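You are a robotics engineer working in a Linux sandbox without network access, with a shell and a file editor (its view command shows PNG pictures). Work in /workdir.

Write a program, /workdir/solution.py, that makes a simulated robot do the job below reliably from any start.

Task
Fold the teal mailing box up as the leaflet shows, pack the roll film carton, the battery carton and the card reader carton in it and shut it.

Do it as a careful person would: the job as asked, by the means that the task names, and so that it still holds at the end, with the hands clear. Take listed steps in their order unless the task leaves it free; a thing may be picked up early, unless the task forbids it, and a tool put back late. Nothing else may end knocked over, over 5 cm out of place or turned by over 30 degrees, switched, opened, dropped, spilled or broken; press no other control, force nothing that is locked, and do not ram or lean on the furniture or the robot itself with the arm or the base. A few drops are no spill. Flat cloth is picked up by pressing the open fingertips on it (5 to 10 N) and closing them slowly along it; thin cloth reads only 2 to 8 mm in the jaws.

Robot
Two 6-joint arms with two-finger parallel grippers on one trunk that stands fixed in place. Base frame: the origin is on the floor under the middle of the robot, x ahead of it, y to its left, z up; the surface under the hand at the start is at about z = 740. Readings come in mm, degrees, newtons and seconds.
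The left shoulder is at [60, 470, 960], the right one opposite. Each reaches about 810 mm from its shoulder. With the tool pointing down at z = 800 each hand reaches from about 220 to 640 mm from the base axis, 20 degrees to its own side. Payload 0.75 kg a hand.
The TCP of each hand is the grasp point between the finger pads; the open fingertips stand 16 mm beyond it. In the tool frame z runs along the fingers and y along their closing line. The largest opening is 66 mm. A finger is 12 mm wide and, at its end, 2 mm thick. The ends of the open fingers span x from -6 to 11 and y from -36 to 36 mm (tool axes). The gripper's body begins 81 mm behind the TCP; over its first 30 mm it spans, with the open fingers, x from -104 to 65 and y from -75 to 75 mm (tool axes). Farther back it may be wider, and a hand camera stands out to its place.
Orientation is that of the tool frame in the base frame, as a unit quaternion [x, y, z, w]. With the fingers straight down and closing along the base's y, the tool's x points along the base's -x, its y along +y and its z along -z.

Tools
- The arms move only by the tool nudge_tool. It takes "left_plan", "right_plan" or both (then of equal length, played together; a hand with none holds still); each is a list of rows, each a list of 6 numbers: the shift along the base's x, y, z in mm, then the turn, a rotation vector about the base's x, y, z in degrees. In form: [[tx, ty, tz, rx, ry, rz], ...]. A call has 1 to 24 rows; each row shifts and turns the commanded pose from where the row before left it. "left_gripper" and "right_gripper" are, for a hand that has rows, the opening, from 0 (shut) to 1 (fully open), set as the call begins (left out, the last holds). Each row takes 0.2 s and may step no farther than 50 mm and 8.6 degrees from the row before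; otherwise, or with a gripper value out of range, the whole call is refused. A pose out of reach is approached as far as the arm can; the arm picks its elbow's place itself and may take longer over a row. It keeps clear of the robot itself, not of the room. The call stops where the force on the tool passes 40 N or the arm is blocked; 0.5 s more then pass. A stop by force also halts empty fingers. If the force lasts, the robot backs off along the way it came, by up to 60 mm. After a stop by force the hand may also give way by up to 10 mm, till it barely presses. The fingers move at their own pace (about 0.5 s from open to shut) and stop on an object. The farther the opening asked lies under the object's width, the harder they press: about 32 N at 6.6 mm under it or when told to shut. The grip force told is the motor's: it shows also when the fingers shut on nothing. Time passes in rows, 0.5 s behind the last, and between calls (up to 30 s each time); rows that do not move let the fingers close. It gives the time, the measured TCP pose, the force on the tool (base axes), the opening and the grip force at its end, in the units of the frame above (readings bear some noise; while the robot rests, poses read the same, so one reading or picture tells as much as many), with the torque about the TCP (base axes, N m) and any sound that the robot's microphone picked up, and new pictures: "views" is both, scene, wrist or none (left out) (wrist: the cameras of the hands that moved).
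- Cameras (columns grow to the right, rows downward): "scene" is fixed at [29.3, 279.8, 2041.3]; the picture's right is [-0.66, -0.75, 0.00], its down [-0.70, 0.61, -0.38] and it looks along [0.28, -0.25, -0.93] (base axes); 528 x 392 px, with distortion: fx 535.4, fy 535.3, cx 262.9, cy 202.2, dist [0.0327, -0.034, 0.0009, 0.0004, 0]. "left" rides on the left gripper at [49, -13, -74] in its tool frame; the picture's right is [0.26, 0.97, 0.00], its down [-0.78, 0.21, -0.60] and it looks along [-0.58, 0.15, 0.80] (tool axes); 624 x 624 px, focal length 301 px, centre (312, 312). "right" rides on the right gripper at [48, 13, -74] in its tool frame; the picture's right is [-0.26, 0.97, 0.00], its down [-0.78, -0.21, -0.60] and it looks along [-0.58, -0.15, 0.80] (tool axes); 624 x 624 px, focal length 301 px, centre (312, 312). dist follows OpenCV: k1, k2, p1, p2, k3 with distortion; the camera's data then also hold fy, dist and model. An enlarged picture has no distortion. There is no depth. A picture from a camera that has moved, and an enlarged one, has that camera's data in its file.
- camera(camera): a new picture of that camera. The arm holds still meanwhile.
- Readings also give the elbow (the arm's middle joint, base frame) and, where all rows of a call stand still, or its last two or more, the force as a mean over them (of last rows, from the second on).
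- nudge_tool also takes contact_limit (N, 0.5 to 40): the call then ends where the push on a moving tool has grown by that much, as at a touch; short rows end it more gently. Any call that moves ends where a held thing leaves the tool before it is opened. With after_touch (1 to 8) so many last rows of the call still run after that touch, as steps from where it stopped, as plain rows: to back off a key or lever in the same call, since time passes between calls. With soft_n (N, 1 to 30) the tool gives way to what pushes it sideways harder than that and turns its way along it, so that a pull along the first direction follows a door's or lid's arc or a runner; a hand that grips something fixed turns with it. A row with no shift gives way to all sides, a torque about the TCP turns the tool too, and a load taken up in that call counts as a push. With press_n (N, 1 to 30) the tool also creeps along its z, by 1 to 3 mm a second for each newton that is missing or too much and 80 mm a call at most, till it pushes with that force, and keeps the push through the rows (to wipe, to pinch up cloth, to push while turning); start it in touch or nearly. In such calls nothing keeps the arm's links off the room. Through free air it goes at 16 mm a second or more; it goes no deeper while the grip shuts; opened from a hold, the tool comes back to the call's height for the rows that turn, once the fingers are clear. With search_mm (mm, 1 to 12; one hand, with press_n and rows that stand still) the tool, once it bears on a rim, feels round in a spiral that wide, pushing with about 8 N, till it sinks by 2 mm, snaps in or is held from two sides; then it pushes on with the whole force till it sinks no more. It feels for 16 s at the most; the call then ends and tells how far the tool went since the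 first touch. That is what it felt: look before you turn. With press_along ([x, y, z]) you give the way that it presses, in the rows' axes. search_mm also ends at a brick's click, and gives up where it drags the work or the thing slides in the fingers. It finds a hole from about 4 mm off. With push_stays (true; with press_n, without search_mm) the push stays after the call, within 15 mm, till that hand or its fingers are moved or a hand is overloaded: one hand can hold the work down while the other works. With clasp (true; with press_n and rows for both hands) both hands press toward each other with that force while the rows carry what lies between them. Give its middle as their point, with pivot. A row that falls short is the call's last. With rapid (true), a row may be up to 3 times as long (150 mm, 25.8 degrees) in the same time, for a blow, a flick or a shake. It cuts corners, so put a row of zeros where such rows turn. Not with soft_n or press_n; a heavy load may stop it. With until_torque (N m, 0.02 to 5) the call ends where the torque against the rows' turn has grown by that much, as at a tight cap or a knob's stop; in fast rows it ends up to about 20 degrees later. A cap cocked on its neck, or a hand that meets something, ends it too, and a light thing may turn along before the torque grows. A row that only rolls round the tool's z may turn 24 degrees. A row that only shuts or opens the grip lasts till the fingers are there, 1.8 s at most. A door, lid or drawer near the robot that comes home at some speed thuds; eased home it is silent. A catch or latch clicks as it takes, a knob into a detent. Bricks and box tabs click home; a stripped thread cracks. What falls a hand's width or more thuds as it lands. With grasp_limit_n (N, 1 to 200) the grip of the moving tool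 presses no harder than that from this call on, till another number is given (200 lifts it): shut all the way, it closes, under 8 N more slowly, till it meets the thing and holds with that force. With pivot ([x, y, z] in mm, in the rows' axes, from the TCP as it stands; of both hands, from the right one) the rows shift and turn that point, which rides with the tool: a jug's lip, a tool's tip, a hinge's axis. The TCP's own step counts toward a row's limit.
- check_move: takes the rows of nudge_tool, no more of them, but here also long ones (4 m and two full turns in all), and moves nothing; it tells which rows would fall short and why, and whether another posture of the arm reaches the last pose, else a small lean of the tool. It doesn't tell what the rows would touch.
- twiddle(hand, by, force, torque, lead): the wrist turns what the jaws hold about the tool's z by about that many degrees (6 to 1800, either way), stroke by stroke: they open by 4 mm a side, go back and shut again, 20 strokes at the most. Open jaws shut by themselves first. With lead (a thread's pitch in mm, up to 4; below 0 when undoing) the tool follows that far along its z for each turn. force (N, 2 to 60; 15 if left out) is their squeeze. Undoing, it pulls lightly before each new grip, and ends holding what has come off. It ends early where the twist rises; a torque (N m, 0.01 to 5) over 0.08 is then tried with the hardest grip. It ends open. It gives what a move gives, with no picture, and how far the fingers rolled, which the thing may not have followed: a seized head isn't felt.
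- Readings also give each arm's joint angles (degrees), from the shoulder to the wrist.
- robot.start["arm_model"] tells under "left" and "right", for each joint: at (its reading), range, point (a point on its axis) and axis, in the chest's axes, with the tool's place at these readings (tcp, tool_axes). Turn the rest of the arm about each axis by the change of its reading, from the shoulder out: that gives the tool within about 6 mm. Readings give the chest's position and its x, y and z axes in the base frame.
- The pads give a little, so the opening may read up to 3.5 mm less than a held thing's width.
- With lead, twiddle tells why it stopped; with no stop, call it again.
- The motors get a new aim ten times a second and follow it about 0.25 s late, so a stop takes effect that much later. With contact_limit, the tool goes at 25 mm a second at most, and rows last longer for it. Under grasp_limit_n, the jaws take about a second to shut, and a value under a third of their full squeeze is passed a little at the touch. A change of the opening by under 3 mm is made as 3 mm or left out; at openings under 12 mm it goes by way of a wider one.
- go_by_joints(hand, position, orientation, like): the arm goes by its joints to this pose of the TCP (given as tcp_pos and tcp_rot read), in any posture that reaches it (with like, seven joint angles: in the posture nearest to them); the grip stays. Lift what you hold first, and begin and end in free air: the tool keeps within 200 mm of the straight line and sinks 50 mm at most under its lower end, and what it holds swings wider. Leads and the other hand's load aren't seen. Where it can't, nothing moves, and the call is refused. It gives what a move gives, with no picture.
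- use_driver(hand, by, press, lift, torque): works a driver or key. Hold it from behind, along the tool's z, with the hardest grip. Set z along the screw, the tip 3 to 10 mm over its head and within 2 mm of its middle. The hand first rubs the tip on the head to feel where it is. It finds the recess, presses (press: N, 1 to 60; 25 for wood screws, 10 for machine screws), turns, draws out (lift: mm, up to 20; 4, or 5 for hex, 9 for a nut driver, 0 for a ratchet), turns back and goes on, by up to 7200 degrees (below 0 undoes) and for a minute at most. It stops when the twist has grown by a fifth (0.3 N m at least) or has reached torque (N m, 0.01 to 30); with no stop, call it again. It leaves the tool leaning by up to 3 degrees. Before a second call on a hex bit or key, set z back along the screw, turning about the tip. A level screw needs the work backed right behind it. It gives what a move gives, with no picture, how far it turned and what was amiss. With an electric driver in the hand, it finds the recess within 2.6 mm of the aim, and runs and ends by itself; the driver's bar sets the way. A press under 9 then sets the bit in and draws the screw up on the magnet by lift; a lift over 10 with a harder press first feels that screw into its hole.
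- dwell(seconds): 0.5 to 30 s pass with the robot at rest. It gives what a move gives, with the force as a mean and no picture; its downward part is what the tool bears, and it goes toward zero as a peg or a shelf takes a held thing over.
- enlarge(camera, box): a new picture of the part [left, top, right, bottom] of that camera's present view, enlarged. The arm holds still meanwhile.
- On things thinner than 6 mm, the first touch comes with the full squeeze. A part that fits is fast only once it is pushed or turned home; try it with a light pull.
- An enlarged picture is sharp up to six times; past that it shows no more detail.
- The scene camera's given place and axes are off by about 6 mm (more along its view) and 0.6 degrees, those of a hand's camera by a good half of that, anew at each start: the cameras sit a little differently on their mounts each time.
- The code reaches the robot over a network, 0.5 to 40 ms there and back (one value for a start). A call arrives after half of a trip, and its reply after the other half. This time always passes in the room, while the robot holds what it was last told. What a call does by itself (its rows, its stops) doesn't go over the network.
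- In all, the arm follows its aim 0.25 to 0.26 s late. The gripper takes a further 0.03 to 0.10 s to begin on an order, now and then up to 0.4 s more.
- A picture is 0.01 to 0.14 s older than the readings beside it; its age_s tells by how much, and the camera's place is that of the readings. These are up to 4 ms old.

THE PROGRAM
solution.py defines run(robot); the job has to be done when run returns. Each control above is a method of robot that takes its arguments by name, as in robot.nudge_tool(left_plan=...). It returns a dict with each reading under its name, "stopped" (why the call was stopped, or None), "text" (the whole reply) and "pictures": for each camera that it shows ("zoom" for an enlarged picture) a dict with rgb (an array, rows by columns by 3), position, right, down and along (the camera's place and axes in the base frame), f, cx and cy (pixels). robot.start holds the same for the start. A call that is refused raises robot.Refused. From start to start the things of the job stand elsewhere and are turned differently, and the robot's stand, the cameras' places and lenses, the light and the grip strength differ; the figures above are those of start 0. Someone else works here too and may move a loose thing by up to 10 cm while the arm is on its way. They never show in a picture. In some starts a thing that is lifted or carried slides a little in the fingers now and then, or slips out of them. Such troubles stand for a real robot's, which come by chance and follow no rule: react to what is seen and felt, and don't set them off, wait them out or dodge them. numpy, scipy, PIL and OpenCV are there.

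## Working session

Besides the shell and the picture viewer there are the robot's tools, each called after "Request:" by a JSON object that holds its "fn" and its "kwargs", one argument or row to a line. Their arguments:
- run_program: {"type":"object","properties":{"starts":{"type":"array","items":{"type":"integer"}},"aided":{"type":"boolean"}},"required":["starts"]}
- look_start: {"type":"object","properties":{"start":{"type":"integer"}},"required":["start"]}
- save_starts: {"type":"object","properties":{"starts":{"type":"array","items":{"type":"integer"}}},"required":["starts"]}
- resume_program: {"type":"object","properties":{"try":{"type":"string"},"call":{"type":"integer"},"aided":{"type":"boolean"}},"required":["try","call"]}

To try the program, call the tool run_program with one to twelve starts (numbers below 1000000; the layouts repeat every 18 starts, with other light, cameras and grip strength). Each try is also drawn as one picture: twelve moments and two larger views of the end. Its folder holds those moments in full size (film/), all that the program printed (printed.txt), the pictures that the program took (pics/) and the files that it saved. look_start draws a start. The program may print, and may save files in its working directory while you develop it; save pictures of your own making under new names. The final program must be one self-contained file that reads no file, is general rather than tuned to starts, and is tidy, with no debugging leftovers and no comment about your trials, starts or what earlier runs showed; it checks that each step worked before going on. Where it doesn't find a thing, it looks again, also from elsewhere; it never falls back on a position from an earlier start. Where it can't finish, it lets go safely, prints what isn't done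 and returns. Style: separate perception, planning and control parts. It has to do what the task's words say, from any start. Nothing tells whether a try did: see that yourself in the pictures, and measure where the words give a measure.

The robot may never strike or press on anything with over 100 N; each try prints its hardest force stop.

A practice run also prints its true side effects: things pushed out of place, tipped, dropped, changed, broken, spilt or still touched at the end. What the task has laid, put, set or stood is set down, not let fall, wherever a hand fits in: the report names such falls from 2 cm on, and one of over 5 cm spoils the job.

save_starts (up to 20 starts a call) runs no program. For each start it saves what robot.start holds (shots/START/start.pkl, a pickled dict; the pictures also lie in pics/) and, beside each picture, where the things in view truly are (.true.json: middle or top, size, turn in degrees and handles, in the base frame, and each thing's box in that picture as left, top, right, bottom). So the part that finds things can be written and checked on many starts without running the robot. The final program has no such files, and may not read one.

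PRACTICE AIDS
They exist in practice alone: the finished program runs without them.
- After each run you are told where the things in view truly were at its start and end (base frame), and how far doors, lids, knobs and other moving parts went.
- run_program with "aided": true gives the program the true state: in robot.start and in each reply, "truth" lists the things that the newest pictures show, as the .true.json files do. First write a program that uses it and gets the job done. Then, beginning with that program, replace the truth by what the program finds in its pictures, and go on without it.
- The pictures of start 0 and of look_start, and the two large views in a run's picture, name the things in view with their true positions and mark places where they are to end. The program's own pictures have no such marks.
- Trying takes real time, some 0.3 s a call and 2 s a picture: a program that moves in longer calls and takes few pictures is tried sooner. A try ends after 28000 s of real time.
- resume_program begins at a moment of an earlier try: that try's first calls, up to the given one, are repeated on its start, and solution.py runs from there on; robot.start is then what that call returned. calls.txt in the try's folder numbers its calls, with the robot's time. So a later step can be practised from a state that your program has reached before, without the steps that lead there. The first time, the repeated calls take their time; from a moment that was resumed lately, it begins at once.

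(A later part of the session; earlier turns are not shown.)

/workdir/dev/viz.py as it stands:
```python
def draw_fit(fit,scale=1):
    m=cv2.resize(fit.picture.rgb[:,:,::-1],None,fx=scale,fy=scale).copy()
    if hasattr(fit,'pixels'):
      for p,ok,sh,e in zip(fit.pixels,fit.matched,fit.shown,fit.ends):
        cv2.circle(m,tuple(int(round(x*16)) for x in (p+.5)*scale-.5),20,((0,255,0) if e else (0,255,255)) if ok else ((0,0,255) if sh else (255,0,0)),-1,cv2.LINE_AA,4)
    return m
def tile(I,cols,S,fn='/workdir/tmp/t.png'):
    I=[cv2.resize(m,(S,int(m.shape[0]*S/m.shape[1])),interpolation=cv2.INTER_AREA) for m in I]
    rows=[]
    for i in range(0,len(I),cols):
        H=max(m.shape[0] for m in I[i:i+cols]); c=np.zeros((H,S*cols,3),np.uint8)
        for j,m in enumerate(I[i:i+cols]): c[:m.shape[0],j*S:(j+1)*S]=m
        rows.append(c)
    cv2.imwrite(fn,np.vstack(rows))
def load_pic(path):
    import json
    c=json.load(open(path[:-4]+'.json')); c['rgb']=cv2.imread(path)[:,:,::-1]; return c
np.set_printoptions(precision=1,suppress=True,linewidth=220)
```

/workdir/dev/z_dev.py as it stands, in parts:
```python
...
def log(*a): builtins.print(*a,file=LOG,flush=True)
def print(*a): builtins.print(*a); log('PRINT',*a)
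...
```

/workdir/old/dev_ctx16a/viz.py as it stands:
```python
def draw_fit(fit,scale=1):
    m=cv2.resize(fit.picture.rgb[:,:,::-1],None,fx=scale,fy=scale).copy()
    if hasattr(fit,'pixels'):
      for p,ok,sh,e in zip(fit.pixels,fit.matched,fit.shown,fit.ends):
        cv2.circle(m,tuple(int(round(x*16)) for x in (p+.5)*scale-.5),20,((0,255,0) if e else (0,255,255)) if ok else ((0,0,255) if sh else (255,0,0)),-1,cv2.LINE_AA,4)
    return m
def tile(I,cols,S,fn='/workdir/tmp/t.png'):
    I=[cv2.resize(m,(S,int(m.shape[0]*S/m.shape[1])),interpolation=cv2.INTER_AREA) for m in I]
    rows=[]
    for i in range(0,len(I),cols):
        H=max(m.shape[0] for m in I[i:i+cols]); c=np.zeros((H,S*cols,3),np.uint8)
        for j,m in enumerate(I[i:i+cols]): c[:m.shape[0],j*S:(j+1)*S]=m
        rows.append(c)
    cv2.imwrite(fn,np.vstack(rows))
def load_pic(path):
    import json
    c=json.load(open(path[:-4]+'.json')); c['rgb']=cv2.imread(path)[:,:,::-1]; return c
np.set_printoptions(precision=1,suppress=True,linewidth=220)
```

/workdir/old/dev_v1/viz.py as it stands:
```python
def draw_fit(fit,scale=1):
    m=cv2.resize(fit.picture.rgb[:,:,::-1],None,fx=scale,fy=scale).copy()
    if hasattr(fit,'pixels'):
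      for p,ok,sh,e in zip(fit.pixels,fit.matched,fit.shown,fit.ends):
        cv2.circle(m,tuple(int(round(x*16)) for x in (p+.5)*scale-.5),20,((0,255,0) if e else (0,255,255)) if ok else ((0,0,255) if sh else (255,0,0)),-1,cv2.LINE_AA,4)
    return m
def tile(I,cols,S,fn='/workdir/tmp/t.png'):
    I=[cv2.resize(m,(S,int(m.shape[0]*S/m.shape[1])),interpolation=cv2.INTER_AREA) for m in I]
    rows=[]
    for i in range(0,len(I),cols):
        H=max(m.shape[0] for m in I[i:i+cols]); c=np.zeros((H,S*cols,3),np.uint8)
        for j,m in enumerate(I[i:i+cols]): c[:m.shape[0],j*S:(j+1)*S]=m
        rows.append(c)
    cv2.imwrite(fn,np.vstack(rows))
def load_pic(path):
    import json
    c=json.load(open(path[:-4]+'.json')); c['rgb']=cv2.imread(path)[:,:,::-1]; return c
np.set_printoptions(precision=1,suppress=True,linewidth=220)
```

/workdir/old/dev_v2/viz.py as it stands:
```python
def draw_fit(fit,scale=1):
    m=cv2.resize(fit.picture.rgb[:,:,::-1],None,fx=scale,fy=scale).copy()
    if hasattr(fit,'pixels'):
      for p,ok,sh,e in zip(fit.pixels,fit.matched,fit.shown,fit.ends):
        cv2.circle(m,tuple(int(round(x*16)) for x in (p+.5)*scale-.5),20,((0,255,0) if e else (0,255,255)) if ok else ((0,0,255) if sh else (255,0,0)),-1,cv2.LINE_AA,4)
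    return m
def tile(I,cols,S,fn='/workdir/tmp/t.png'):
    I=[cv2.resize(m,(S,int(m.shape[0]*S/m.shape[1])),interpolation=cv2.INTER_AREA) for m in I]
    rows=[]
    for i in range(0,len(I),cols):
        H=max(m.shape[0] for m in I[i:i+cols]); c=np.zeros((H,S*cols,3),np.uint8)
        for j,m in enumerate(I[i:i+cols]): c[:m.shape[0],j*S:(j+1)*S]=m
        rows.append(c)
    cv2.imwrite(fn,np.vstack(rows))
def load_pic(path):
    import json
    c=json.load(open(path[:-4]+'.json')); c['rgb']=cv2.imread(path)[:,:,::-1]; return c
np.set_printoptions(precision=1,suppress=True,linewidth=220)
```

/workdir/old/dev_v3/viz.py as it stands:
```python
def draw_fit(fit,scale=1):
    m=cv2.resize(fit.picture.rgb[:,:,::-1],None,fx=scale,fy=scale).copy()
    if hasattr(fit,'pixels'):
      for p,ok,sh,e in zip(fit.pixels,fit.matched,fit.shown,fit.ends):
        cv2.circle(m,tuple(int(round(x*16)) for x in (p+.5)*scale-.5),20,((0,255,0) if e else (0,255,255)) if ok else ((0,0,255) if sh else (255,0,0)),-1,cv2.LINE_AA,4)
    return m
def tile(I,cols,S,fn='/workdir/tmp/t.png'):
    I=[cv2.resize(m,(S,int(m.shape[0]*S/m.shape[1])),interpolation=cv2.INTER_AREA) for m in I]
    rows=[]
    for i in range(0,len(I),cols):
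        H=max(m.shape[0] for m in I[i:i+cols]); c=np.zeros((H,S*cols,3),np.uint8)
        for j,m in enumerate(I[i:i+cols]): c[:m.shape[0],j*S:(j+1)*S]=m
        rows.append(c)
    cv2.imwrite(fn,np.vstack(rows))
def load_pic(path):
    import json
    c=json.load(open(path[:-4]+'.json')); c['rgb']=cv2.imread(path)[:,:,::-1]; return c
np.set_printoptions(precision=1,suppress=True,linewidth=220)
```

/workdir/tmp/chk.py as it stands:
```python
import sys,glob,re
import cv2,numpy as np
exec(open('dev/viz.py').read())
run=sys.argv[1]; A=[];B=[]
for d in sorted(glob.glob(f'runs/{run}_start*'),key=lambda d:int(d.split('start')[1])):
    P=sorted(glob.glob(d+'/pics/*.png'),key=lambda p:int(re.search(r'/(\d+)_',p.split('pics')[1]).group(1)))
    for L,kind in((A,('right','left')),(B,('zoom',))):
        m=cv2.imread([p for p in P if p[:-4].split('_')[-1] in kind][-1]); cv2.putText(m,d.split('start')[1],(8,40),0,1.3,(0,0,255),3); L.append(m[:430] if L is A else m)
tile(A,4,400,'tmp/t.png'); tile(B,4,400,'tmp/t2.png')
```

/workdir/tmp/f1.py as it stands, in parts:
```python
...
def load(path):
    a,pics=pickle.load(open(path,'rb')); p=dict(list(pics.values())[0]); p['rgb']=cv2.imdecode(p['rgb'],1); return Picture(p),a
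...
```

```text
truly, parts that move: teal mailing box lid flap turns from 90 (shut) to 0 (open) degrees: 0 at the start, 0 to 109.5 on the way, 88.2 at the end; teal mailing box back wall turns from 90 (shut) to 0 (open) degrees: -0 at the start, -1.3 to 90.5 on the way, 89.8 at the end; teal mailing box right side turns from 90 (shut) to 0 (open) degrees: -0 at the start, -0 to 139.5 on the way, 89.2 at the end; teal mailing box lid turns from 90 (shut) to 0 (open) degrees: 0 at the start, -0.3 to 90.8 on the way, 90.8 at the end; teal mailing box right back ear turns from 90 (shut) to 0 (open) degrees: 0 at the start, -8.2 to 172 on the way, 89.6 at the end; teal mailing box left side turns from 90 (shut) to 0 (open) degrees: -0 at the start, -0 to 142.7 on the way, 89.2 at the end; teal mailing box front wall turns from 90 (shut) to 0 (open) degrees: -0 at the start, -0.2 to 91.8 on the way, 89.5 at the end; teal mailing box left lid wing turns from 90 (shut) to 0 (open) degrees: 0 at the start, 0 to 172 on the way, 91.4 at the end
While sliding the box: a move was cut short: stopped in row 8 (left hand): the force on the tool passed its limit at 40 N (the readings are from after the stop); the commanded pose is now the measured one
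While sliding the box: the hands find no way to share the work
While locking the inner wall: a move was cut short: stopped in row 1 (left hand): the force on the tool passed its limit at 40 N (the readings are from after the stop); the commanded pose is now the measured one
The box is folded, packed and shut.

start 70: the program ran to its end; ended at 1182 s after 537 calls; force stops 1, the hardest at 40 N; side effects: none; picture: runs/081_start70/film.png
truly, at the start (base frame, mm): teal mailing box middle [400.0, 106.0, 741.0], turned -1.0 degrees; roll film carton middle [549.0, -167.0, 762.0], turned 92.0 degrees; teal mailing box inside top [400.0, 107.0, 743.0], turned -1.0 degrees; battery carton middle [464.0, -161.0, 759.0], turned 83.0 degrees; card reader carton middle [379.0, -163.0, 758.0], turned 91.0 degrees; mail order work board middle [464.0, -164.0, 744.0], turned 88.0 degrees; white plug middle [500.0, -330.0, 745.0], turned -90.0 degrees; green plug middle [497.0, -364.0, 746.0], turned -90.0 degrees; yellow plug middle [489.0, -401.0, 747.0], turned -90.0 degrees; teal mailing box left side middle [287.0, 108.0, 741.0], turned to -0.0 degrees (shut 90.0, open 0.0); teal mailing box left back ear middle [289.0, 205.0, 741.0], turned to 0.0 degrees (shut 90.0, open 0.0); teal mailing box back wall middle [402.0, 204.0, 741.0], turned to -0.0 degrees (shut 90.0, open 0.0); teal mailing box inner wall middle [397.0, -52.0, 741.0], turned to -0.0 degrees (shut 90.0, open 0.0); teal mailing box left front ear middle [285.0, 10.0, 741.0], turned to -0.0 degrees (shut 90.0, open 0.0); teal mailing box front wall middle [398.0, 7.0, 741.0], turned to -0.0 degrees (shut 90.0, open 0.0); teal mailing box wall top middle [398.0, -22.0, 741.0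], turned to -0.0 degrees (shut 90.0, open 0.0)
truly, at the end (base frame, mm): teal mailing box middle [338.0, 26.0, 741.0], turned -6.0 degrees; teal mailing box inside top [338.0, 27.0, 743.0], turned -6.0 degrees; yellow plug middle [489.0, -401.0, 747.0], turned -90.0 degrees; green plug middle [497.0, -364.0, 746.0], turned -90.0 degrees; white plug middle [500.0, -330.0, 745.0], turned -90.0 degrees; mail order work board middle [464.0, -164.0, 744.0], turned 88.0 degrees; teal mailing box left back ear middle [287.0, 100.0, 768.0], turned to 89.5 degrees (shut 90.0, open 0.0); teal mailing box back wall middle [345.0, 98.0, 768.0], turned to 87.8 degrees (shut 90.0, open 0.0)
truly, parts that move: teal mailing box left side turns from 90 (shut) to 0 (open) degrees: -0 at the start, -0 to 142.4 on the way, 89.3 at the end; teal mailing box left back ear turns from 90 (shut) to 0 (open) degrees: 0 at the start, -14.2 to 172 on the way, 89.5 at the end; teal mailing box back wall turns from 90 (shut) to 0 (open) degrees: -0 at the start, -1.3 to 90.5 on the way, 87.8 at the end; teal mailing box inner wall turns from 90 (shut) to 0 (open) degrees: -0 at the start, -0 to 121.3 on the way, 90.3 at the end; teal mailing box left front ear turns from 90 (shut) to 0 (open) degrees: -0 at the start, -14.3 to 143 on the way, 89.6 at the end; teal mailing box front wall turns from 90 (shut) to 0 (open) degrees: -0 at the start, -0.5 to 91.7 on the way, 89.5 at the end; teal mailing box wall top turns from 90 (shut) to 0 (open) degrees: -0 at the start, -0.4 to 90.2 on the way, 90.2 at the end; teal mailing box lid flap turns from 90 (shut) to 0 (open) degrees: 0 at the start, 0 to 108.2 on the way, 86.3 at the end
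While raising the front wall: a move was cut short: stopped in row 1 (left hand): the force on the tool passed its limit at 40 N (the readings are from after the stop); the commanded pose is now the measured one
While lifting the right wing: the edge has slipped out of the fingers
The box is folded, packed and shut.

start 71: the program ran to its end; ended at 1310 s after 602 calls; force stops 1, the hardest at 40 N; side effects: none; picture: runs/081_start71/film.png
truly, at the start (base frame, mm): teal mailing box middle [329.0, 125.0, 741.0], turned 13.0 degrees; roll film carton middle [312.0, -198.0, 762.0], turned -84.0 degrees; teal mailing box inside top [329.0, 127.0, 743.0], turned 13.0 degrees; battery carton middle [397.0, -199.0, 759.0], turned -93.0 degrees; card reader carton middle [482.0, -192.0, 758.0], turned -85.0 degrees; white plug middle [500.0, -330.0, 745.0], turned -90.0 degrees; mail order work board middle [397.0, -196.0, 744.0], turned -88.0 degrees; green plug middle [497.0, -364.0, 746.0], turned -90.0 degrees; yellow plug middle [489.0, -401.0, 747.0], turned -90.0 degrees; teal mailing box front wall middle [351.0, 29.0, 741.0], turned to -0.0 degrees (shut 90.0, open 0.0); teal mailing box back wall middle [308.0, 221.0, 741.0], turned to -0.0 degrees (shut 90.0, open 0.0); teal mailing box right side middle [440.0, 150.0, 741.0], turned to -0.0 degrees (shut 90.0, open 0.0); teal mailing box wall top middle [357.0, 0.0, 741.0], turned to -0.0 degrees (shut 90.0, open 0.0); teal mailing box left side middle [219.0, 100.0, 741.0], turned to -0.0 degrees (shut 90.0, open 0.0); teal mailing box right front ear middle [461.0, 55.0, 741.0], turned to -0.0 degrees (shut 90.0, open 0.0); teal mailing box left front ear middle [241.0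, 5.0, 741.0], turned to -0.0 degrees (shut 90.0, open 0.0)
truly, at the end (base frame, mm): teal mailing box middle [328.0, 31.0, 741.0], turned -1.0 degrees; teal mailing box inside top [328.0, 33.0, 743.0], turned -1.0 degrees; yellow plug middle [489.0, -401.0, 747.0], turned -90.0 degrees; green plug middle [497.0, -364.0, 746.0], turned -90.0 degrees; blue plug middle [500.0, 610.0, 746.0], turned -90.0 degrees; white plug middle [500.0, -330.0, 745.0], turned -90.0 degrees; red plug middle [500.0, 650.0, 746.0], turned -90.0 degrees; mail order work board middle [397.0, -196.0, 744.0], turned -88.0 degrees; teal mailing box back wall middle [329.0, 104.0, 768.0], turned to 87.6 degrees (shut 90.0, open 0.0); teal mailing box left back ear middle [271.0, 100.0, 768.0], turned to 89.5 degrees (shut 90.0, open 0.0)
truly, parts that move: teal mailing box front wall turns from 90 (shut) to 0 (open) degrees: -0 at the start, -0.2 to 90.8 on the way, 89.5 at the end; teal mailing box back wall turns from 90 (shut) to 0 (open) degrees: -0 at the start, -1.4 to 90.5 on the way, 87.6 at the end; teal mailing box right side turns from 90 (shut) to 0 (open) degrees: -0 at the start, -0 to 140.3 on the way, 89.3 at the end; teal mailing box wall top turns from 90 (shut) to 0 (open) degrees: -0 at the start, -0 to 91.3 on the way, 91.3 at the end; teal mailing box left side turns from 90 (shut) to 0 (open) degrees: -0 at the start, -0 to 143.8 on the way, 89.3 at the end; teal mailing box right front ear turns from 90 (shut) to 0 (open) degrees: -0 at the start, -10.6 to 143.5 on the way, 89.6 at the end; teal mailing box left front ear turns from 90 (shut) to 0 (open) degrees: -0 at the start, -17.6 to 140.9 on the way, 89.6 at the end; teal mailing box lid flap turns from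 90 (shut) to 0 (open) degrees: 0 at the start, 0 to 110.4 on the way, 85.9 at the end
While lifting the right side wall: a move was cut short: stopped in row 17 (left hand): the force on the tool passed its limit at 40 N (the readings are from after the stop); the commanded pose is now the measured one
While packing the card reader carton: the carton doesn't lie where it was to go
The box is folded, packed and shut.
```

```bash
cd /workdir; for f in runs/081_start*/log.txt; do echo -n "${f:14:2}: "; grep " lift+stand" $f | grep -o " back=[0-9]*\| lid=[0-9]*" | tr -d '\n'; echo -n " rest"; grep -B1 "== .*packing the roll film carton 1" $f | head -1 | grep -o " back=[0-9]*" | tr -d '\n'; echo -n " flap"; sed -n '/== .*shutting the lid 1/,$p' $f | grep " fold R" | head -1 | grep -o " flap=[0-9]*" | tr -d '\n'; tail -1 $f | python3 -c "
import sys,ast;l=sys.stdin.read();d=ast.literal_eval(l[l.index('{'):]);print('',{k[:4]+k[-14:]:v for k,v in d.items() if v>1})"; done; python3 tmp/chk.py 081; sed -n '/== .*packing the card reader carton 1/,/== .*shutting/p' runs/081_start71/log.txt | cut -c1-170 | grep -v "hand fit"
```

```text
60:  lid=25 rest back=36 flap flap=111 {'liftight side wall': 2, 'foldleft side wall': 2}
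61:  lid=25 rest back=37 flap flap=105 {'liftight side wall': 3, 'liftthe inner wall': 2, 'liftg the lid flap': 2, 'squaright back ear': 3}
62:  lid=24 rest back=37 back=38 flap flap=107 {'liftight side wall': 2, 'foldleft side wall': 2, 'lift the left wing': 2}
63:  lid=24 rest back=37 flap flap=108 {'liftight side wall': 2}
64:  lid=25 rest back=39 back=38 flap flap=110 {'liftight side wall': 2}
65:  lid=26 rest back=36 flap flap=109 {'liftight side wall': 2, 'liftthe right wing': 2}
66:  lid=25 rest back=38 back=38 flap flap=109 {'liftleft side wall': 2, 'liftthe right wing': 2, 'lift the left wing': 2, 'packll film carton': 2}
67:  lid=25 rest back=37 flap flap=106 {'liftight side wall': 2, 'liftleft side wall': 2}
68:  lid=28 rest back=39 flap flap=119 {'liftight side wall': 2, 'liftleft side wall': 2, 'liftthe right wing': 2, 'lift the left wing': 2}
69:  lid=26 rest back=40 flap flap=110 {'lockthe inner wall': 2}
70:  lid=24 rest back=36 back=38 flap flap=108 {'raisthe front wall': 2, 'liftthe right wing': 2}
71:  lid=25 rest back=38 back=38 flap flap=110 {'liftight side wall': 2, 'pack reader carton': 2}
== #518 t=1156 real=2020 packing the card reader carton 1
  #520 carton card reader [ 484.5 -195.3  747.2] 94.5 38.0 c1.01 | T ([482.0, -192.0, 758.0], -85.0, 0)
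  room 0 99
  #522  R[153 -237 88] e[3 0 -3] F[-11 -7 -1] o62.0 T 330 47 1 front=90 inner=97 flap=51 earFR=90 sideR=89 top=82
  #523 carton card reader [ 480.  -194.5  747.2] 94.8 38.0 c0.89 | T ([482.0, -192.0, 758.0], -85.0, 0)
  #524  R[148 -238 54] e[2 -1 -1] F[2 2 5] o62.0 T 330 47 1 front=90 inner=97 flap=51 earFR=90 sideR=89 top=82
  #525 carton card reader [ 480.  -194.3  747.2] 95.0 38.0 c0.94 | T ([482.0, -192.0, 758.0], -85.0, 0)
  #526 pick R[146 -238 48] e[-1 -1 -3] F[-8 -5 2] o62.0 T 330 47 1 front=90 inner=97 flap=51 earFR=90 sideR=89 top=82
  #527 pick R[145 -237 14] e[-1 0 -0] F[1 -0 3] o62.0 T 330 47 1 front=90 inner=97 flap=51 earFR=90 sideR=89 top=82
  #528 pick R[145 -237 9] e[-1 0 -0] F[-0 -0 3] o62.0 T 330 47 1 front=90 inner=97 flap=51 earFR=90 sideR=89 top=82
  #529 pick R[145 -237 7] e[-1 -0 3] F[-8 -6 10] o62.3 T 330 47 1 front=90 inner=97 flap=51 earFR=90 sideR=89 top=82
  #530 pick R[144 -237 8] e[-2 -0 -2] F[-2 -2 -6] o62.0 T 330 47 1 front=90 inner=97 flap=51 earFR=90 sideR=89 top=82
  #531 pick R[145 -236 10] e[-1 1 0] F[2 1 0] o37.2 T 330 47 1 front=90 inner=97 flap=51 earFR=90 sideR=89 top=82
  #532 pick R[145 -236 34] e[-1 1 -0] F[4 2 -6] o37.2 T 330 47 1 front=90 inner=97 flap=51 earFR=90 sideR=89 top=82
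  #533 put R[56 -50 94] e[-2 -0 -2] F[-12 -17 -1] o37.2 T 330 47 1 back=38 front=90 inner=97 earBL=89 earFL=90 sideL=89 earBR=93 earFR=90 wingR=91 sideR=89 top=82
  #534 put R[30 -20 86] e[-1 1 1] F[2 4 3] o37.2 T 330 47 1 back=38 front=90 inner=97 earBL=89 earFL=90 sideL=89 earBR=93 earFR=90 wingR=91 sideR=89 top=82
  in hand [-13.4   0.    0. ] 11
  #536 put R[30 -7 14] e[-1 0 2] F[-11 -20 7] o37.2 T 332 51 2 back=38 front=90 inner=97 earBL=89 earFL=90 sideL=89 earBR=93 earFR=90 wingR=91 sideR=89 top=82
  #537 put R[31 -5 14] e[0 2 8] F[6 9 17] o37.2 T 333 52 2 back=38 front=90 inner=97 earBL=89 earFL=90 sideL=89 earBR=93 earFR=90 wingR=91 sideR=89 top=82
  #538 put R[29 -8 4] e[-2 -1 -3] F[-11 -18 6] o47.1 T 333 52 2 back=38 front=90 inner=97 earBL=89 earFL=90 sideL=89 lid=8 earBR=93 earFR=90 sideR=89 top=82
  #539 put R[31 -20 82] e[-0 1 -2] F[11 20 -2] o47.1 T 333 52 2 back=38 front=90 inner=97 earBL=89 earFL=90 sideL=89 earBR=93 earFR=90 wingR=91 sideR=89 top=82
  #540 carton card reader [362.6  46.2 742.2] 91.4 38.0 c1.09 | T ([362.0, 49.0, 753.0], 91.0, 0)
PRINT While packing the card reader carton: the carton doesn't lie where it was to go
  #543 fit 0.84 as 0.03 box [334.1  50.3] 2.0 front=91 top=86 inner=95 back=38 lid=7 flap=53 sideL=92 wingL=92 earFL=90 earBL=90 sideR=89 wingR=91 earFR=90 earBR=95 | T 3
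== #543 t=1193 real=2084 sliding the box 0 (array([330.,  43.]), 0)
  worth 10.0
  worth 16.0
  #546 grip R[-1 -67 39] e[-1 1 1] F[2 2 3] o36.3 T 333 52 2 back=38 front=90 inner=97 earBL=89 earFL=90 sideL=89 earBR=93 earFR=90 sideR=89 top=82
  #547 grip R[-1 -67 38] e[-1 1 -0] F[3 4 6] o8.7 T 333 54 2 back=37 front=90 inner=98 earBL=89 earFL=90 sideL=89 earBR=93 earFR=90 sideR=89 top=82
  #548 slide R[-7 -75 38] e[-1 -0 -0] F[9 14 -4] o8.7 T 329 46 0 back=37 front=90 inner=98 earBL=89 earFL=90 sideL=89 earBR=93 earFR=90 sideR=89 top=82
  #549 ease R[-8 -77 74] e[-1 -1 -2] F[-1 -1 -5] o35.6 T 329 46 0 back=37 front=90 inner=98 earBL=89 earFL=90 sideL=89 earBR=93 earFR=90 sideR=89 top=81
  #551 fit 0.85 as 0.03 box [330.8  44.2] -0.2 front=91 top=86 inner=95 back=37 lid=7 flap=53 sideL=91 wingL=92 earFL=90 earBL=90 sideR=89 wingR=91 earFR=90 earBR=95 | T 
== #551 t=1210 real=2107 packing the card reader carton 2
  #553 carton card reader [359.1  38.  747.2] 89.1 38.0 c1.09 | T ([358.0, 42.0, 753.0], 89.0, 0)
  #553 carton card reader [360.   39.  742.2] 89.3 38.0 c1.09 | T ([358.0, 42.0, 753.0], 89.0, 0)
  room 0 99
  #555  R[27 -10 86] e[-2 -0 -0] F[-4 -6 1] o47.7 T 329 46 0 back=37 front=90 inner=98 earBL=89 earFL=90 sideL=89 earBR=93 earFR=90 wingR=91 sideR=89 top=81
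  #556 carton card reader [359.5  39.  742.2] 89.3 38.0 c1.09 | T ([358.0, 42.0, 753.0], 89.0, 0)
  #557  R[27 -9 48] e[-2 0 -2] F[-2 -3 2] o47.7 T 329 46 0 back=37 front=90 inner=98 earBL=89 earFL=90 sideL=89 earBR=93 earFR=90 wingR=91 sideR=89 top=81
  #558 carton card reader [358.6  38.7 742.2] 89.4 38.0 c1.09 | T ([358.0, 42.0, 753.0], 89.0, 0)
  #559 pick R[28 -9 44] e[0 0 -2] F[13 22 -2] o47.7 T 329 46 0 back=37 front=90 inner=98 earBL=89 earFL=90 sideL=89 earBR=93 earFR=90 wingR=91 sideR=89 top=81
  #560 pick R[28 -8 17] e[-0 1 3] F[2 5 3] o47.7 T 329 46 0 back=37 front=90 inner=98 earBL=89 earFL=90 sideL=89 lid=8 earBR=93 earFR=90 sideR=89 top=81
  #561 pick R[28 -8 12] e[-0 2 3] F[1 3 3] o47.7 T 329 46 0 back=37 front=90 inner=98 earBL=89 earFL=90 sideL=89 lid=8 earBR=93 earFR=90 sideR=89 top=81
  #562 pick R[28 -8 5] e[-0 2 1] F[3 3 4] o47.7 T 329 46 0 back=37 front=90 inner=98 earBL=89 earFL=90 sideL=89 lid=8 earBR=93 earFR=90 sideR=89 top=81
  #563 pick R[28 -7 3] e[-0 2 4] F[-13 -20 7] o48.0 T 330 47 0 back=37 front=90 inner=98 earBL=89 earFL=90 sideL=89 lid=8 earBR=93 earFR=90 sideR=89 top=81
  #564 pick R[30 -5 4] e[2 5 9] F[3 4 14] o48.4 T 331 49 0 back=37 front=90 inner=98 earBL=89 earFL=90 sideL=89 lid=8 earBR=93 earFR=90 sideR=89 top=81
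  #565 pick R[26 -11 4] e[-2 -1 -2] F[7 14 -6] o47.7 T 330 47 0 back=37 front=90 inner=98 earBL=89 earFL=90 sideL=89 lid=8 earBR=93 earFR=90 sideR=89 top=81
  #566 pick R[26 -12 5] e[-2 -3 -1] F[1 -1 -0] o37.2 T 330 47 0 back=37 front=90 inner=98 earBL=89 earFL=90 sideL=89 lid=8 earBR=93 earFR=90 sideR=89 top=81
  #567 pick R[26 -11 27] e[-2 -2 -4] F[-1 -2 -7] o37.2 T 330 47 0 back=37 front=90 inner=98 earBL=89 earFL=90 sideL=89 earBR=93 earFR=90 wingR=91 sideR=89 top=81
  #568 put R[32 -24 80] e[1 -1 -3] F[1 2 2] o37.2 T 330 47 0 back=37 front=90 inner=98 earBL=89 earFL=90 sideL=89 earBR=93 earFR=90 wingR=91 sideR=89 top=81
  in hand [-0.4  0.   0. ] 1
  #570 put R[32 -24 7] e[1 -1 -2] F[-3 -4 3] o37.2 T 330 47 0 back=37 front=90 inner=98 earBL=89 earFL=90 sideL=89 earBR=93 earFR=90 wingR=91 sideR=89 top=81
  #571 put R[33 -24 4] e[2 -1 -1] F[8 13 12] o37.2 T 330 47 0 back=37 front=90 inner=98 earBL=89 earFL=90 sideL=89 earBR=93 earFR=90 wingR=91 sideR=89 top=81
  #572 put R[34 -24 3] e[3 -1 -2] F[7 12 10] o47.1 T 330 47 0 back=37 front=90 inner=98 earBL=89 earFL=90 sideL=89 earBR=93 earFR=90 wingR=91 sideR=89 top=81
  #573 put R[32 -24 79] e[1 -1 -3] F[-1 -2 -6] o47.1 T 329 47 0 back=36 front=90 inner=98 earBL=89 earFL=90 sideL=89 earBR=93 earFR=90 wingR=91 sideR=89 top=81
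  #574 carton card reader [363.7  26.1 742.2] 89.5 38.0 c1.09 | T ([363.0, 29.0, 753.0], 89.0, 0)
  #576 fit 0.87 as 0.03 box [330.8  44.9] -0.3 front=91 top=86 inner=95 back=37 lid=7 flap=53 sideL=91 wingL=92 earFL=90 earBL=91 sideR=89 wingR=91 earFR=90 earBR=95 | T 
== #576 t=1248 real=2171 shutting the lid 1
```

View /workdir/tmp/t.png

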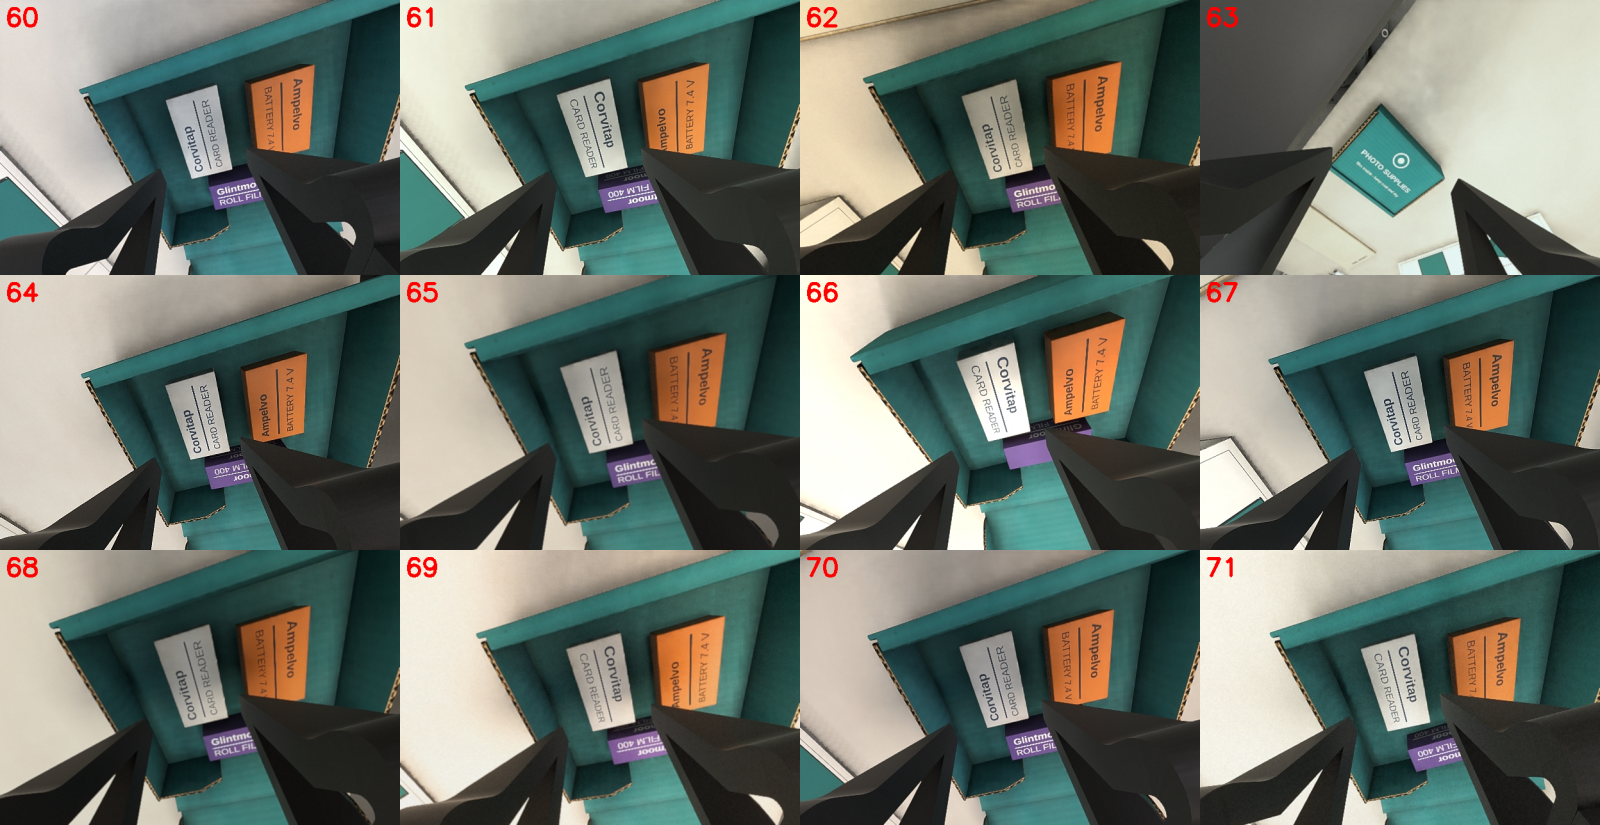

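```bash
cd /workdir && sed -n '/== .*standing the back wall 1/,/== .*packing/p;/== .*shutting the lid 1/,$p' runs/081_start68/log.txt | cut -c1-210 | head -50; echo; sed -n '/== .*shutting the lid 1/,$p' runs/081_start63/log.txt | cut -c1-210 | head -40; grep "carton .* c[01]\." runs/081_start63/log.txt | tail -1 | cut -c1-150
```

```text
== #514 t=1187 real=1911 standing the back wall 1
  worth 10.2
  #517 press R[-2 -67 57] e[-2 1 -0] F[0 -4 20] o0.0 T 342 43 -6 back=25 front=90 inner=100 earBL=91 earFL=91 sideL=89 earBR=92 earFR=91 sideR=89 top=80
  #519 lift+stand L[2 26 150] e[2 -4 -2] F[-7 7 0] o0.0 T 342 43 -6 front=90 inner=100 earFL=91 wingL=92 sideL=89 lid=28 flap=52 earFR=91 wingR=91 sideR=89 top=80
  #520 back L[6 249 89] e[6 -6 2] F[7 -1 -4] o0.0 T 342 43 -6 front=90 inner=100 earFL=91 wingL=92 sideL=89 lid=10 flap=52 earFR=91 wingR=91 sideR=89 top=80
  #523 fit 0.79 as 0.02 box [340.1  41.9] -5.6 front=88 top=92 inner=89 back=39 lid=10 flap=51 sideL=86 wingL=91 earFL=90 earBL=90 sideR=89 wingR=91 earFR=90 earBR=92 | T 342 44 -6 wingL=92 flap=52
== #523 t=1211 real=1958 packing the roll film carton 1
== #594 t=1315 real=2111 shutting the lid 1
  worth 14.4
  #597 press R[-2 -68 57] e[-2 -0 -0] F[0 -3 18] o0.0 T 342 46 -6 back=38 front=90 inner=100 earBL=91 earFL=90 sideL=89 earBR=92 earFR=90 sideR=89 top=80
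  #599 lift+fold L[2 -6 128] e[2 -4 -2] F[-7 8 3] o0.0 T 342 46 -6 front=90 inner=100 earFL=91 wingL=92 sideL=89 lid=48 flap=52 earFR=91 wingR=91 sideR=89 top=80
  #600 take R[-2 -103 171] e[-2 0 -1] F[-1 -1 -5] o0.0 T 342 44 -6 back=90 front=90 inner=100 earBL=91 wingL=92 lid=48 flap=52 earBR=92 wingR=91 sideR=89 top=80
  #601 take R[-0 -40 143] e[-1 2 0] F[2 3 5] o50.4 T 342 44 -6 back=90 front=90 inner=100 wingL=92 lid=53 flap=66 earBR=92 earFR=90 wingR=91 sideR=89 top=80
  #602 prop+brace L[5 74 48] e[5 -5 3] F[-3 4 -3] o0.0 T 343 40 -6 back=90 front=90 inner=100 earBL=91 wingL=92 lid=52 flap=74 earBR=92 wingR=91 sideR=89 top=80
  #603 fold R[-0 -31 85] e[-0 -1 -1] F[9 11 -0] o51.2 T 342 39 -6 back=90 front=90 inner=100 earBL=91 wingL=92 lid=68 flap=119 earBR=92 earFR=90 wingR=91 top=80
  #604 tuck R[-1 -35 67] e[-1 1 1] F[-8 -18 8] o52.6 T 342 39 -6 back=89 front=90 inner=100 earBL=91 earFL=90 lid=80 flap=112 earBR=92 earFR=90 wingR=91 top=80
  #605 shut R[-1 -49 57] e[-1 -1 -1] F[-6 -10 7] o63.8 T 341 30 -6 back=90 front=90 inner=100 earBL=92 earFL=90 lid=89 flap=91 earBR=93 earFR=90 wingR=91 top=79
  #606 ease R[-0 -44 79] e[-0 0 -1] F[-0 -2 -6] o63.7 T 341 30 -6 back=87 front=90 inner=100 earBL=90 earFL=90 lid=89 flap=90 earBR=90 earFR=90 wingR=91 top=79
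  #607 ease L[3 99 62] e[3 -5 -3] F[7 -5 -5] o0.0 T 341 30 -6 back=87 front=90 inner=100 earBL=90 earFL=90 lid=89 flap=90 earBR=90 earFR=90 wingR=91 top=79
  #611 fit 0.78 as 0.06 box [343.2  26.5] -5.9 front=88 top=94 inner=88 back=97 lid=94 flap=90 sideL=86 wingL=90 earFL=90 earBL=91 sideR=94 wingR=90 earFR=90 earBR=92 | T 341 30 -6 
== #611 t=1359 real=2177 pressing the front wall home 1
  worth 15.5
  worth 15.5
  #615 press L[-18 -70 58] e[2 -4 -2] F[-2 5 16] o0.0 T 341 30 -6 front=90 inner=100 earFL=90 wingL=92 sideL=89 lid=89 flap=90 earFR=90 wingR=91 sideR=89 top=80
  #616 press_harder L[-18 -70 57] e[2 -4 -3] F[7 -10 24] o0.0 T 341 30 -6 front=90 inner=99 earFL=90 wingL=92 sideL=89 lid=89 flap=90 earFR=90 wingR=91 sideR=89 top=81
  #617 press_harder L[-18 -70 57] e[2 -4 -3] F[0 -0 25] o0.0 T 341 30 -6 front=90 inner=95 earFL=90 wingL=92 sideL=89 lid=89 flap=90 earFR=90 wingR=91 sideR=89 top=86
  #618 lean_on L[-18 -70 57] e[2 -4 -3] F[1 1 28] o0.0 T 341 30 -6 front=90 inner=94 earFL=90 wingL=92 sideL=89 lid=89 flap=90 earFR=90 wingR=91 sideR=89 top=87
  #622 fit 0.77 as 0.07 box [343.3  26.6] -5.8 front=88 top=94 inner=88 back=97 lid=95 flap=90 sideL=86 wingL=90 earFL=90 earBL=91 sideR=94 wingR=90 earFR=90 earBR=92 | T 341 30 -6 
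PRINT The box is folded, packed and shut.
end real s 2201 t 1381.4 {'lifting the right side wall': 2, 'folding the right side wall': 1, 'lifting the left side wall': 2, 'folding the left side wall': 1, 'folding the left front ear': 1, 'folding the left

== #547 t=1224 real=2060 shutting the lid 1
  worth 15.0
  #550 press R[-2 -68 57] e[-2 0 -1] F[-1 -5 19] o0.0 T 327 46 1 back=38 front=90 inner=99 earBL=89 earFL=91 sideL=89 lid=8 earBR=92 earFR=91 sideR=89 top=80
  #552 lift+fold L[1 -1 131] e[1 1 -0] F[-5 8 2] o0.0 T 327 47 1 front=90 inner=99 earFL=91 wingL=91 sideL=89 lid=45 flap=49 earFR=91 wingR=91 sideR=89 top=80
  #553 take R[1 -103 172] e[0 -0 -1] F[-1 0 -6] o0.0 T 327 46 1 back=90 front=90 inner=99 earBL=90 wingL=91 sideL=89 lid=45 flap=49 earBR=92 wingR=91 top=80
  #554 take R[-0 -43 145] e[-0 0 1] F[1 2 5] o49.5 T 327 45 1 back=90 front=90 inner=99 earBL=90 wingL=91 lid=53 flap=59 earBR=92 earFR=90 wingR=91 top=80
  #555 prop+brace L[-1 77 48] e[-1 -2 4] F[-1 1 -6] o0.0 T 327 45 1 back=90 front=90 inner=99 earBL=90 wingL=91 sideL=89 lid=53 flap=59 earBR=92 wingR=91 top=80
  #556 fold R[-0 -31 85] e[-0 -1 -1] F[9 13 -1] o50.4 T 327 45 1 back=90 front=90 inner=99 earBL=90 wingL=91 lid=67 flap=108 earBR=92 earFR=90 wingR=91 top=80
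  #557 tuck R[-0 -38 63] e[-1 -2 -3] F[-9 -18 3] o50.6 T 327 45 1 back=90 front=90 inner=99 earBL=90 earFL=90 lid=83 flap=95 earBR=92 earFR=90 wingR=91 top=80
  #558 shut R[-2 -51 55] e[-2 -3 -3] F[-7 -10 4] o64.0 T 327 36 0 back=90 front=90 inner=99 earBL=90 earFL=90 lid=91 flap=90 earBR=93 earFR=90 wingR=91 top=80
  #559 ease R[-0 -47 79] e[-1 -2 -2] F[-0 -2 -6] o63.6 T 327 35 0 back=90 front=90 inner=99 earBL=90 earFL=90 lid=91 flap=89 earBR=92 earFR=90 wingR=91 top=80
  #560 ease L[2 103 66] e[2 -1 2] F[6 -4 -5] o0.0 T 327 35 0 back=90 front=90 inner=99 earBL=90 earFL=90 lid=91 flap=89 earBR=92 earFR=90 wingR=91 top=80
  #564 astray 0.24
  #564 fit 0.66 as 0.24 box [335.1  30.5] -0.4 front=88 top=93 inner=89 back=89 lid=90 flap=90 sideL=86 wingL=90 earFL=90 earBL=88 sideR=89 wingR=90 earFR=90 earBR=93 | T 327 35 0 
  #564 astray 0.24
  #566 astray 0.23
  #566 fit 0.67 as 0.23 box [335.1  30.6] -0.4 front=88 top=93 inner=89 back=89 lid=90 flap=90 sideL=86 wingL=90 earFL=90 earBL=88 sideR=89 wingR=90 earFR=90 earBR=93 | T 327 35 0 
  #566 astray 0.23
  #568 fit 0.81 as 0.03 box [329.7  30.7] -0.6 front=90 top=93 inner=89 back=90 lid=90 flap=90 sideL=86 wingL=90 earFL=90 earBL=88 sideR=91 wingR=90 earFR=90 earBR=93 | T 327 35 0 back=90 earBL=90 earFL=90 wing
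== #568 t=1277 real=2134 pressing the front wall home 1
  worth 15.5
  worth 15.5
  #571 press L[-20 -63 57] e[0 3 -3] F[-3 10 15] o0.0 T 327 35 0 back=90 front=90 inner=99 earBL=90 wingL=91 sideL=89 lid=91 flap=88 wingR=91 sideR=89 top=82
  #572 press_harder L[-19 -62 56] e[1 4 -4] F[-3 10 22] o0.0 T 327 35 0 back=90 front=90 inner=98 earBL=90 wingL=91 sideL=89 lid=92 flap=87 wingR=91 sideR=89 top=83
  #573 press_harder L[-19 -62 56] e[1 4 -4] F[5 -6 28] o0.0 T 327 35 0 back=90 front=90 inner=92 earBL=90 wingL=91 sideL=89 lid=92 flap=87 wingR=91 sideR=89 top=88
  #574 lean_on L[-19 -62 56] e[1 4 -4] F[5 -6 32] o0.0 T 327 35 0 back=89 front=90 inner=91 earBL=90 wingL=91 sideL=89 lid=92 flap=87 wingR=91 sideR=89 top=90
  #578 fit 0.70 as 0.06 box [331.4  30.9] -0.4 front=89 top=93 inner=89 back=91 lid=90 flap=90 sideL=86 wingL=90 earFL=90 earBL=88 sideR=92 wingR=90 earFR=90 earBR=93 | T 327 36 0 
PRINT The box is folded, packed and shut.
end real s 2158 t 1296.7 {'lifting the right side wall': 2, 'folding the right side wall': 1, 'lifting the left side wall': 1, 'folding the left side wall': 1, 'folding the left front ear': 1, 'folding the left
  #545 carton card reader [359.9  25.  742.7] 90.2 38.0 c1.09 | T ([357.0, 29.0, 753.0], -89.0, 0)
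```

```bash
cd /workdir && python3 - <<'E'
import glob,pickle,re
for f in sorted(glob.glob('runs/07[057]_start*/log.pkl')+glob.glob('runs/08[01]_start*/log.pkl')):
    C=pickle.load(open(f,'rb')); last={}; mx=0
    for n,kw,r,_ in C:
        for t in r.get('truth',[]):
            if 'now' in t:
                k=t['name'].replace('teal mailing box ',''); last[k]=t['now']
                if k=='lid flap': mx=max(mx,t['now'])
    print(f[5:16],'back %.1f lid %.1f sum %.1f flap %.1f max %.0f top %.1f inner %.1f'%(last['back wall'],last['lid'],last['back wall']+last['lid'],last['lid flap'],mx,last['wall top'],last['inner wall']))
E
ls runs/081_start68/film | tail -4
```

```text
070_start20 back 88.7 lid 92.6 sum 181.3 flap 86.0 max 108 top 91.0 inner 89.5
070_start23 back 88.7 lid 92.5 sum 181.2 flap 86.0 max 110 top 90.4 inner 90.1
070_start24 back 88.0 lid 94.3 sum 182.3 flap 84.3 max 101 top 92.5 inner 87.8
070_start25 back 87.5 lid 92.4 sum 179.9 flap 86.2 max 120 top 90.1 inner 90.2
070_start26 back 88.0 lid 93.0 sum 181.0 flap 85.5 max 108 top 89.3 inner 91.1
070_start27 back 88.2 lid 91.8 sum 180.0 flap 86.9 max 111 top 89.7 inner 90.7
070_start29 back 87.5 lid 90.9 sum 178.4 flap 87.5 max 115 top 89.4 inner 91.1
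070_start31 back 90.0 lid 90.5 sum 180.5 flap 88.5 max 115 top 89.8 inner 90.4
070_start32 back 88.0 lid 93.9 sum 181.9 flap 84.5 max 108 top 88.8 inner 91.6
070_start33 back 87.6 lid 91.8 sum 179.4 flap 86.9 max 120 top 89.3 inner 90.9
075_start36 back 87.7 lid 92.8 sum 180.5 flap 85.6 max 111 top 89.1 inner 91.4
075_start38 back 87.6 lid 91.7 sum 179.3 flap 87.2 max 125 top 88.7 inner 91.3
075_start40 back 87.6 lid 92.3 sum 179.9 flap 87.4 max 128 top 89.4 inner 89.9
075_start41 back 88.6 lid 92.4 sum 181.0 flap 86.1 max 110 top 89.4 inner 91.1
075_start42 back 88.6 lid 92.4 sum 181.0 flap 86.3 max 107 top 90.8 inner 89.6
075_start43 back 88.5 lid 92.1 sum 180.6 flap 86.4 max 104 top 90.0 inner 90.4
075_start44 back 87.9 lid 92.9 sum 180.8 flap 85.5 max 111 top 90.2 inner 90.3
075_start46 back 87.6 lid 92.4 sum 180.0 flap 86.1 max 112 top 89.8 inner 90.7
077_start31 back 88.1 lid 92.4 sum 180.5 flap 86.1 max 106 top 90.2 inner 90.2
077_start54 back 87.6 lid 92.5 sum 180.1 flap 86.0 max 107 top 90.8 inner 89.6
077_start57 back 87.6 lid 91.8 sum 179.4 flap 86.7 max 114 top 89.2 inner 91.3
077_start59 back 88.0 lid 91.7 sum 179.7 flap 86.7 max 112 top 88.8 inner 91.7
080_start57 back 87.6 lid 91.8 sum 179.4 flap 86.6 max 119 top 90.0 inner 90.5
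081_start60 back 87.7 lid 92.9 sum 180.6 flap 85.5 max 111 top 89.6 inner 90.9
081_start61 back 88.9 lid 92.4 sum 181.3 flap 86.0 max 106 top 89.3 inner 91.2
081_start62 back 87.7 lid 93.4 sum 181.1 flap 85.1 max 107 top 88.7 inner 91.8
081_start63 back 89.1 lid 92.1 sum 181.2 flap 86.7 max 108 top 89.6 inner 90.9
081_start64 back 87.6 lid 92.9 sum 180.5 flap 85.6 max 110 top 90.8 inner 89.6
081_start65 back 89.0 lid 91.7 sum 180.7 flap 86.9 max 109 top 88.6 inner 91.9
081_start66 back 87.6 lid 92.6 sum 180.2 flap 86.0 max 109 top 90.2 inner 90.2
081_start67 back 88.5 lid 91.8 sum 180.3 flap 86.6 max 106 top 89.2 inner 91.3
081_start68 back 87.4 lid 88.8 sum 176.2 flap 89.6 max 119 top 86.5 inner 93.5
081_start69 back 89.8 lid 90.8 sum 180.6 flap 88.2 max 110 top 89.2 inner 91.0
081_start70 back 87.8 lid 92.2 sum 180.0 flap 86.3 max 108 top 90.2 inner 90.3
081_start71 back 87.6 lid 92.6 sum 180.2 flap 85.9 max 110 top 91.3 inner 89.2
08_851s.png
09_998s.png
10_1235s.png
11_1381s.png
```

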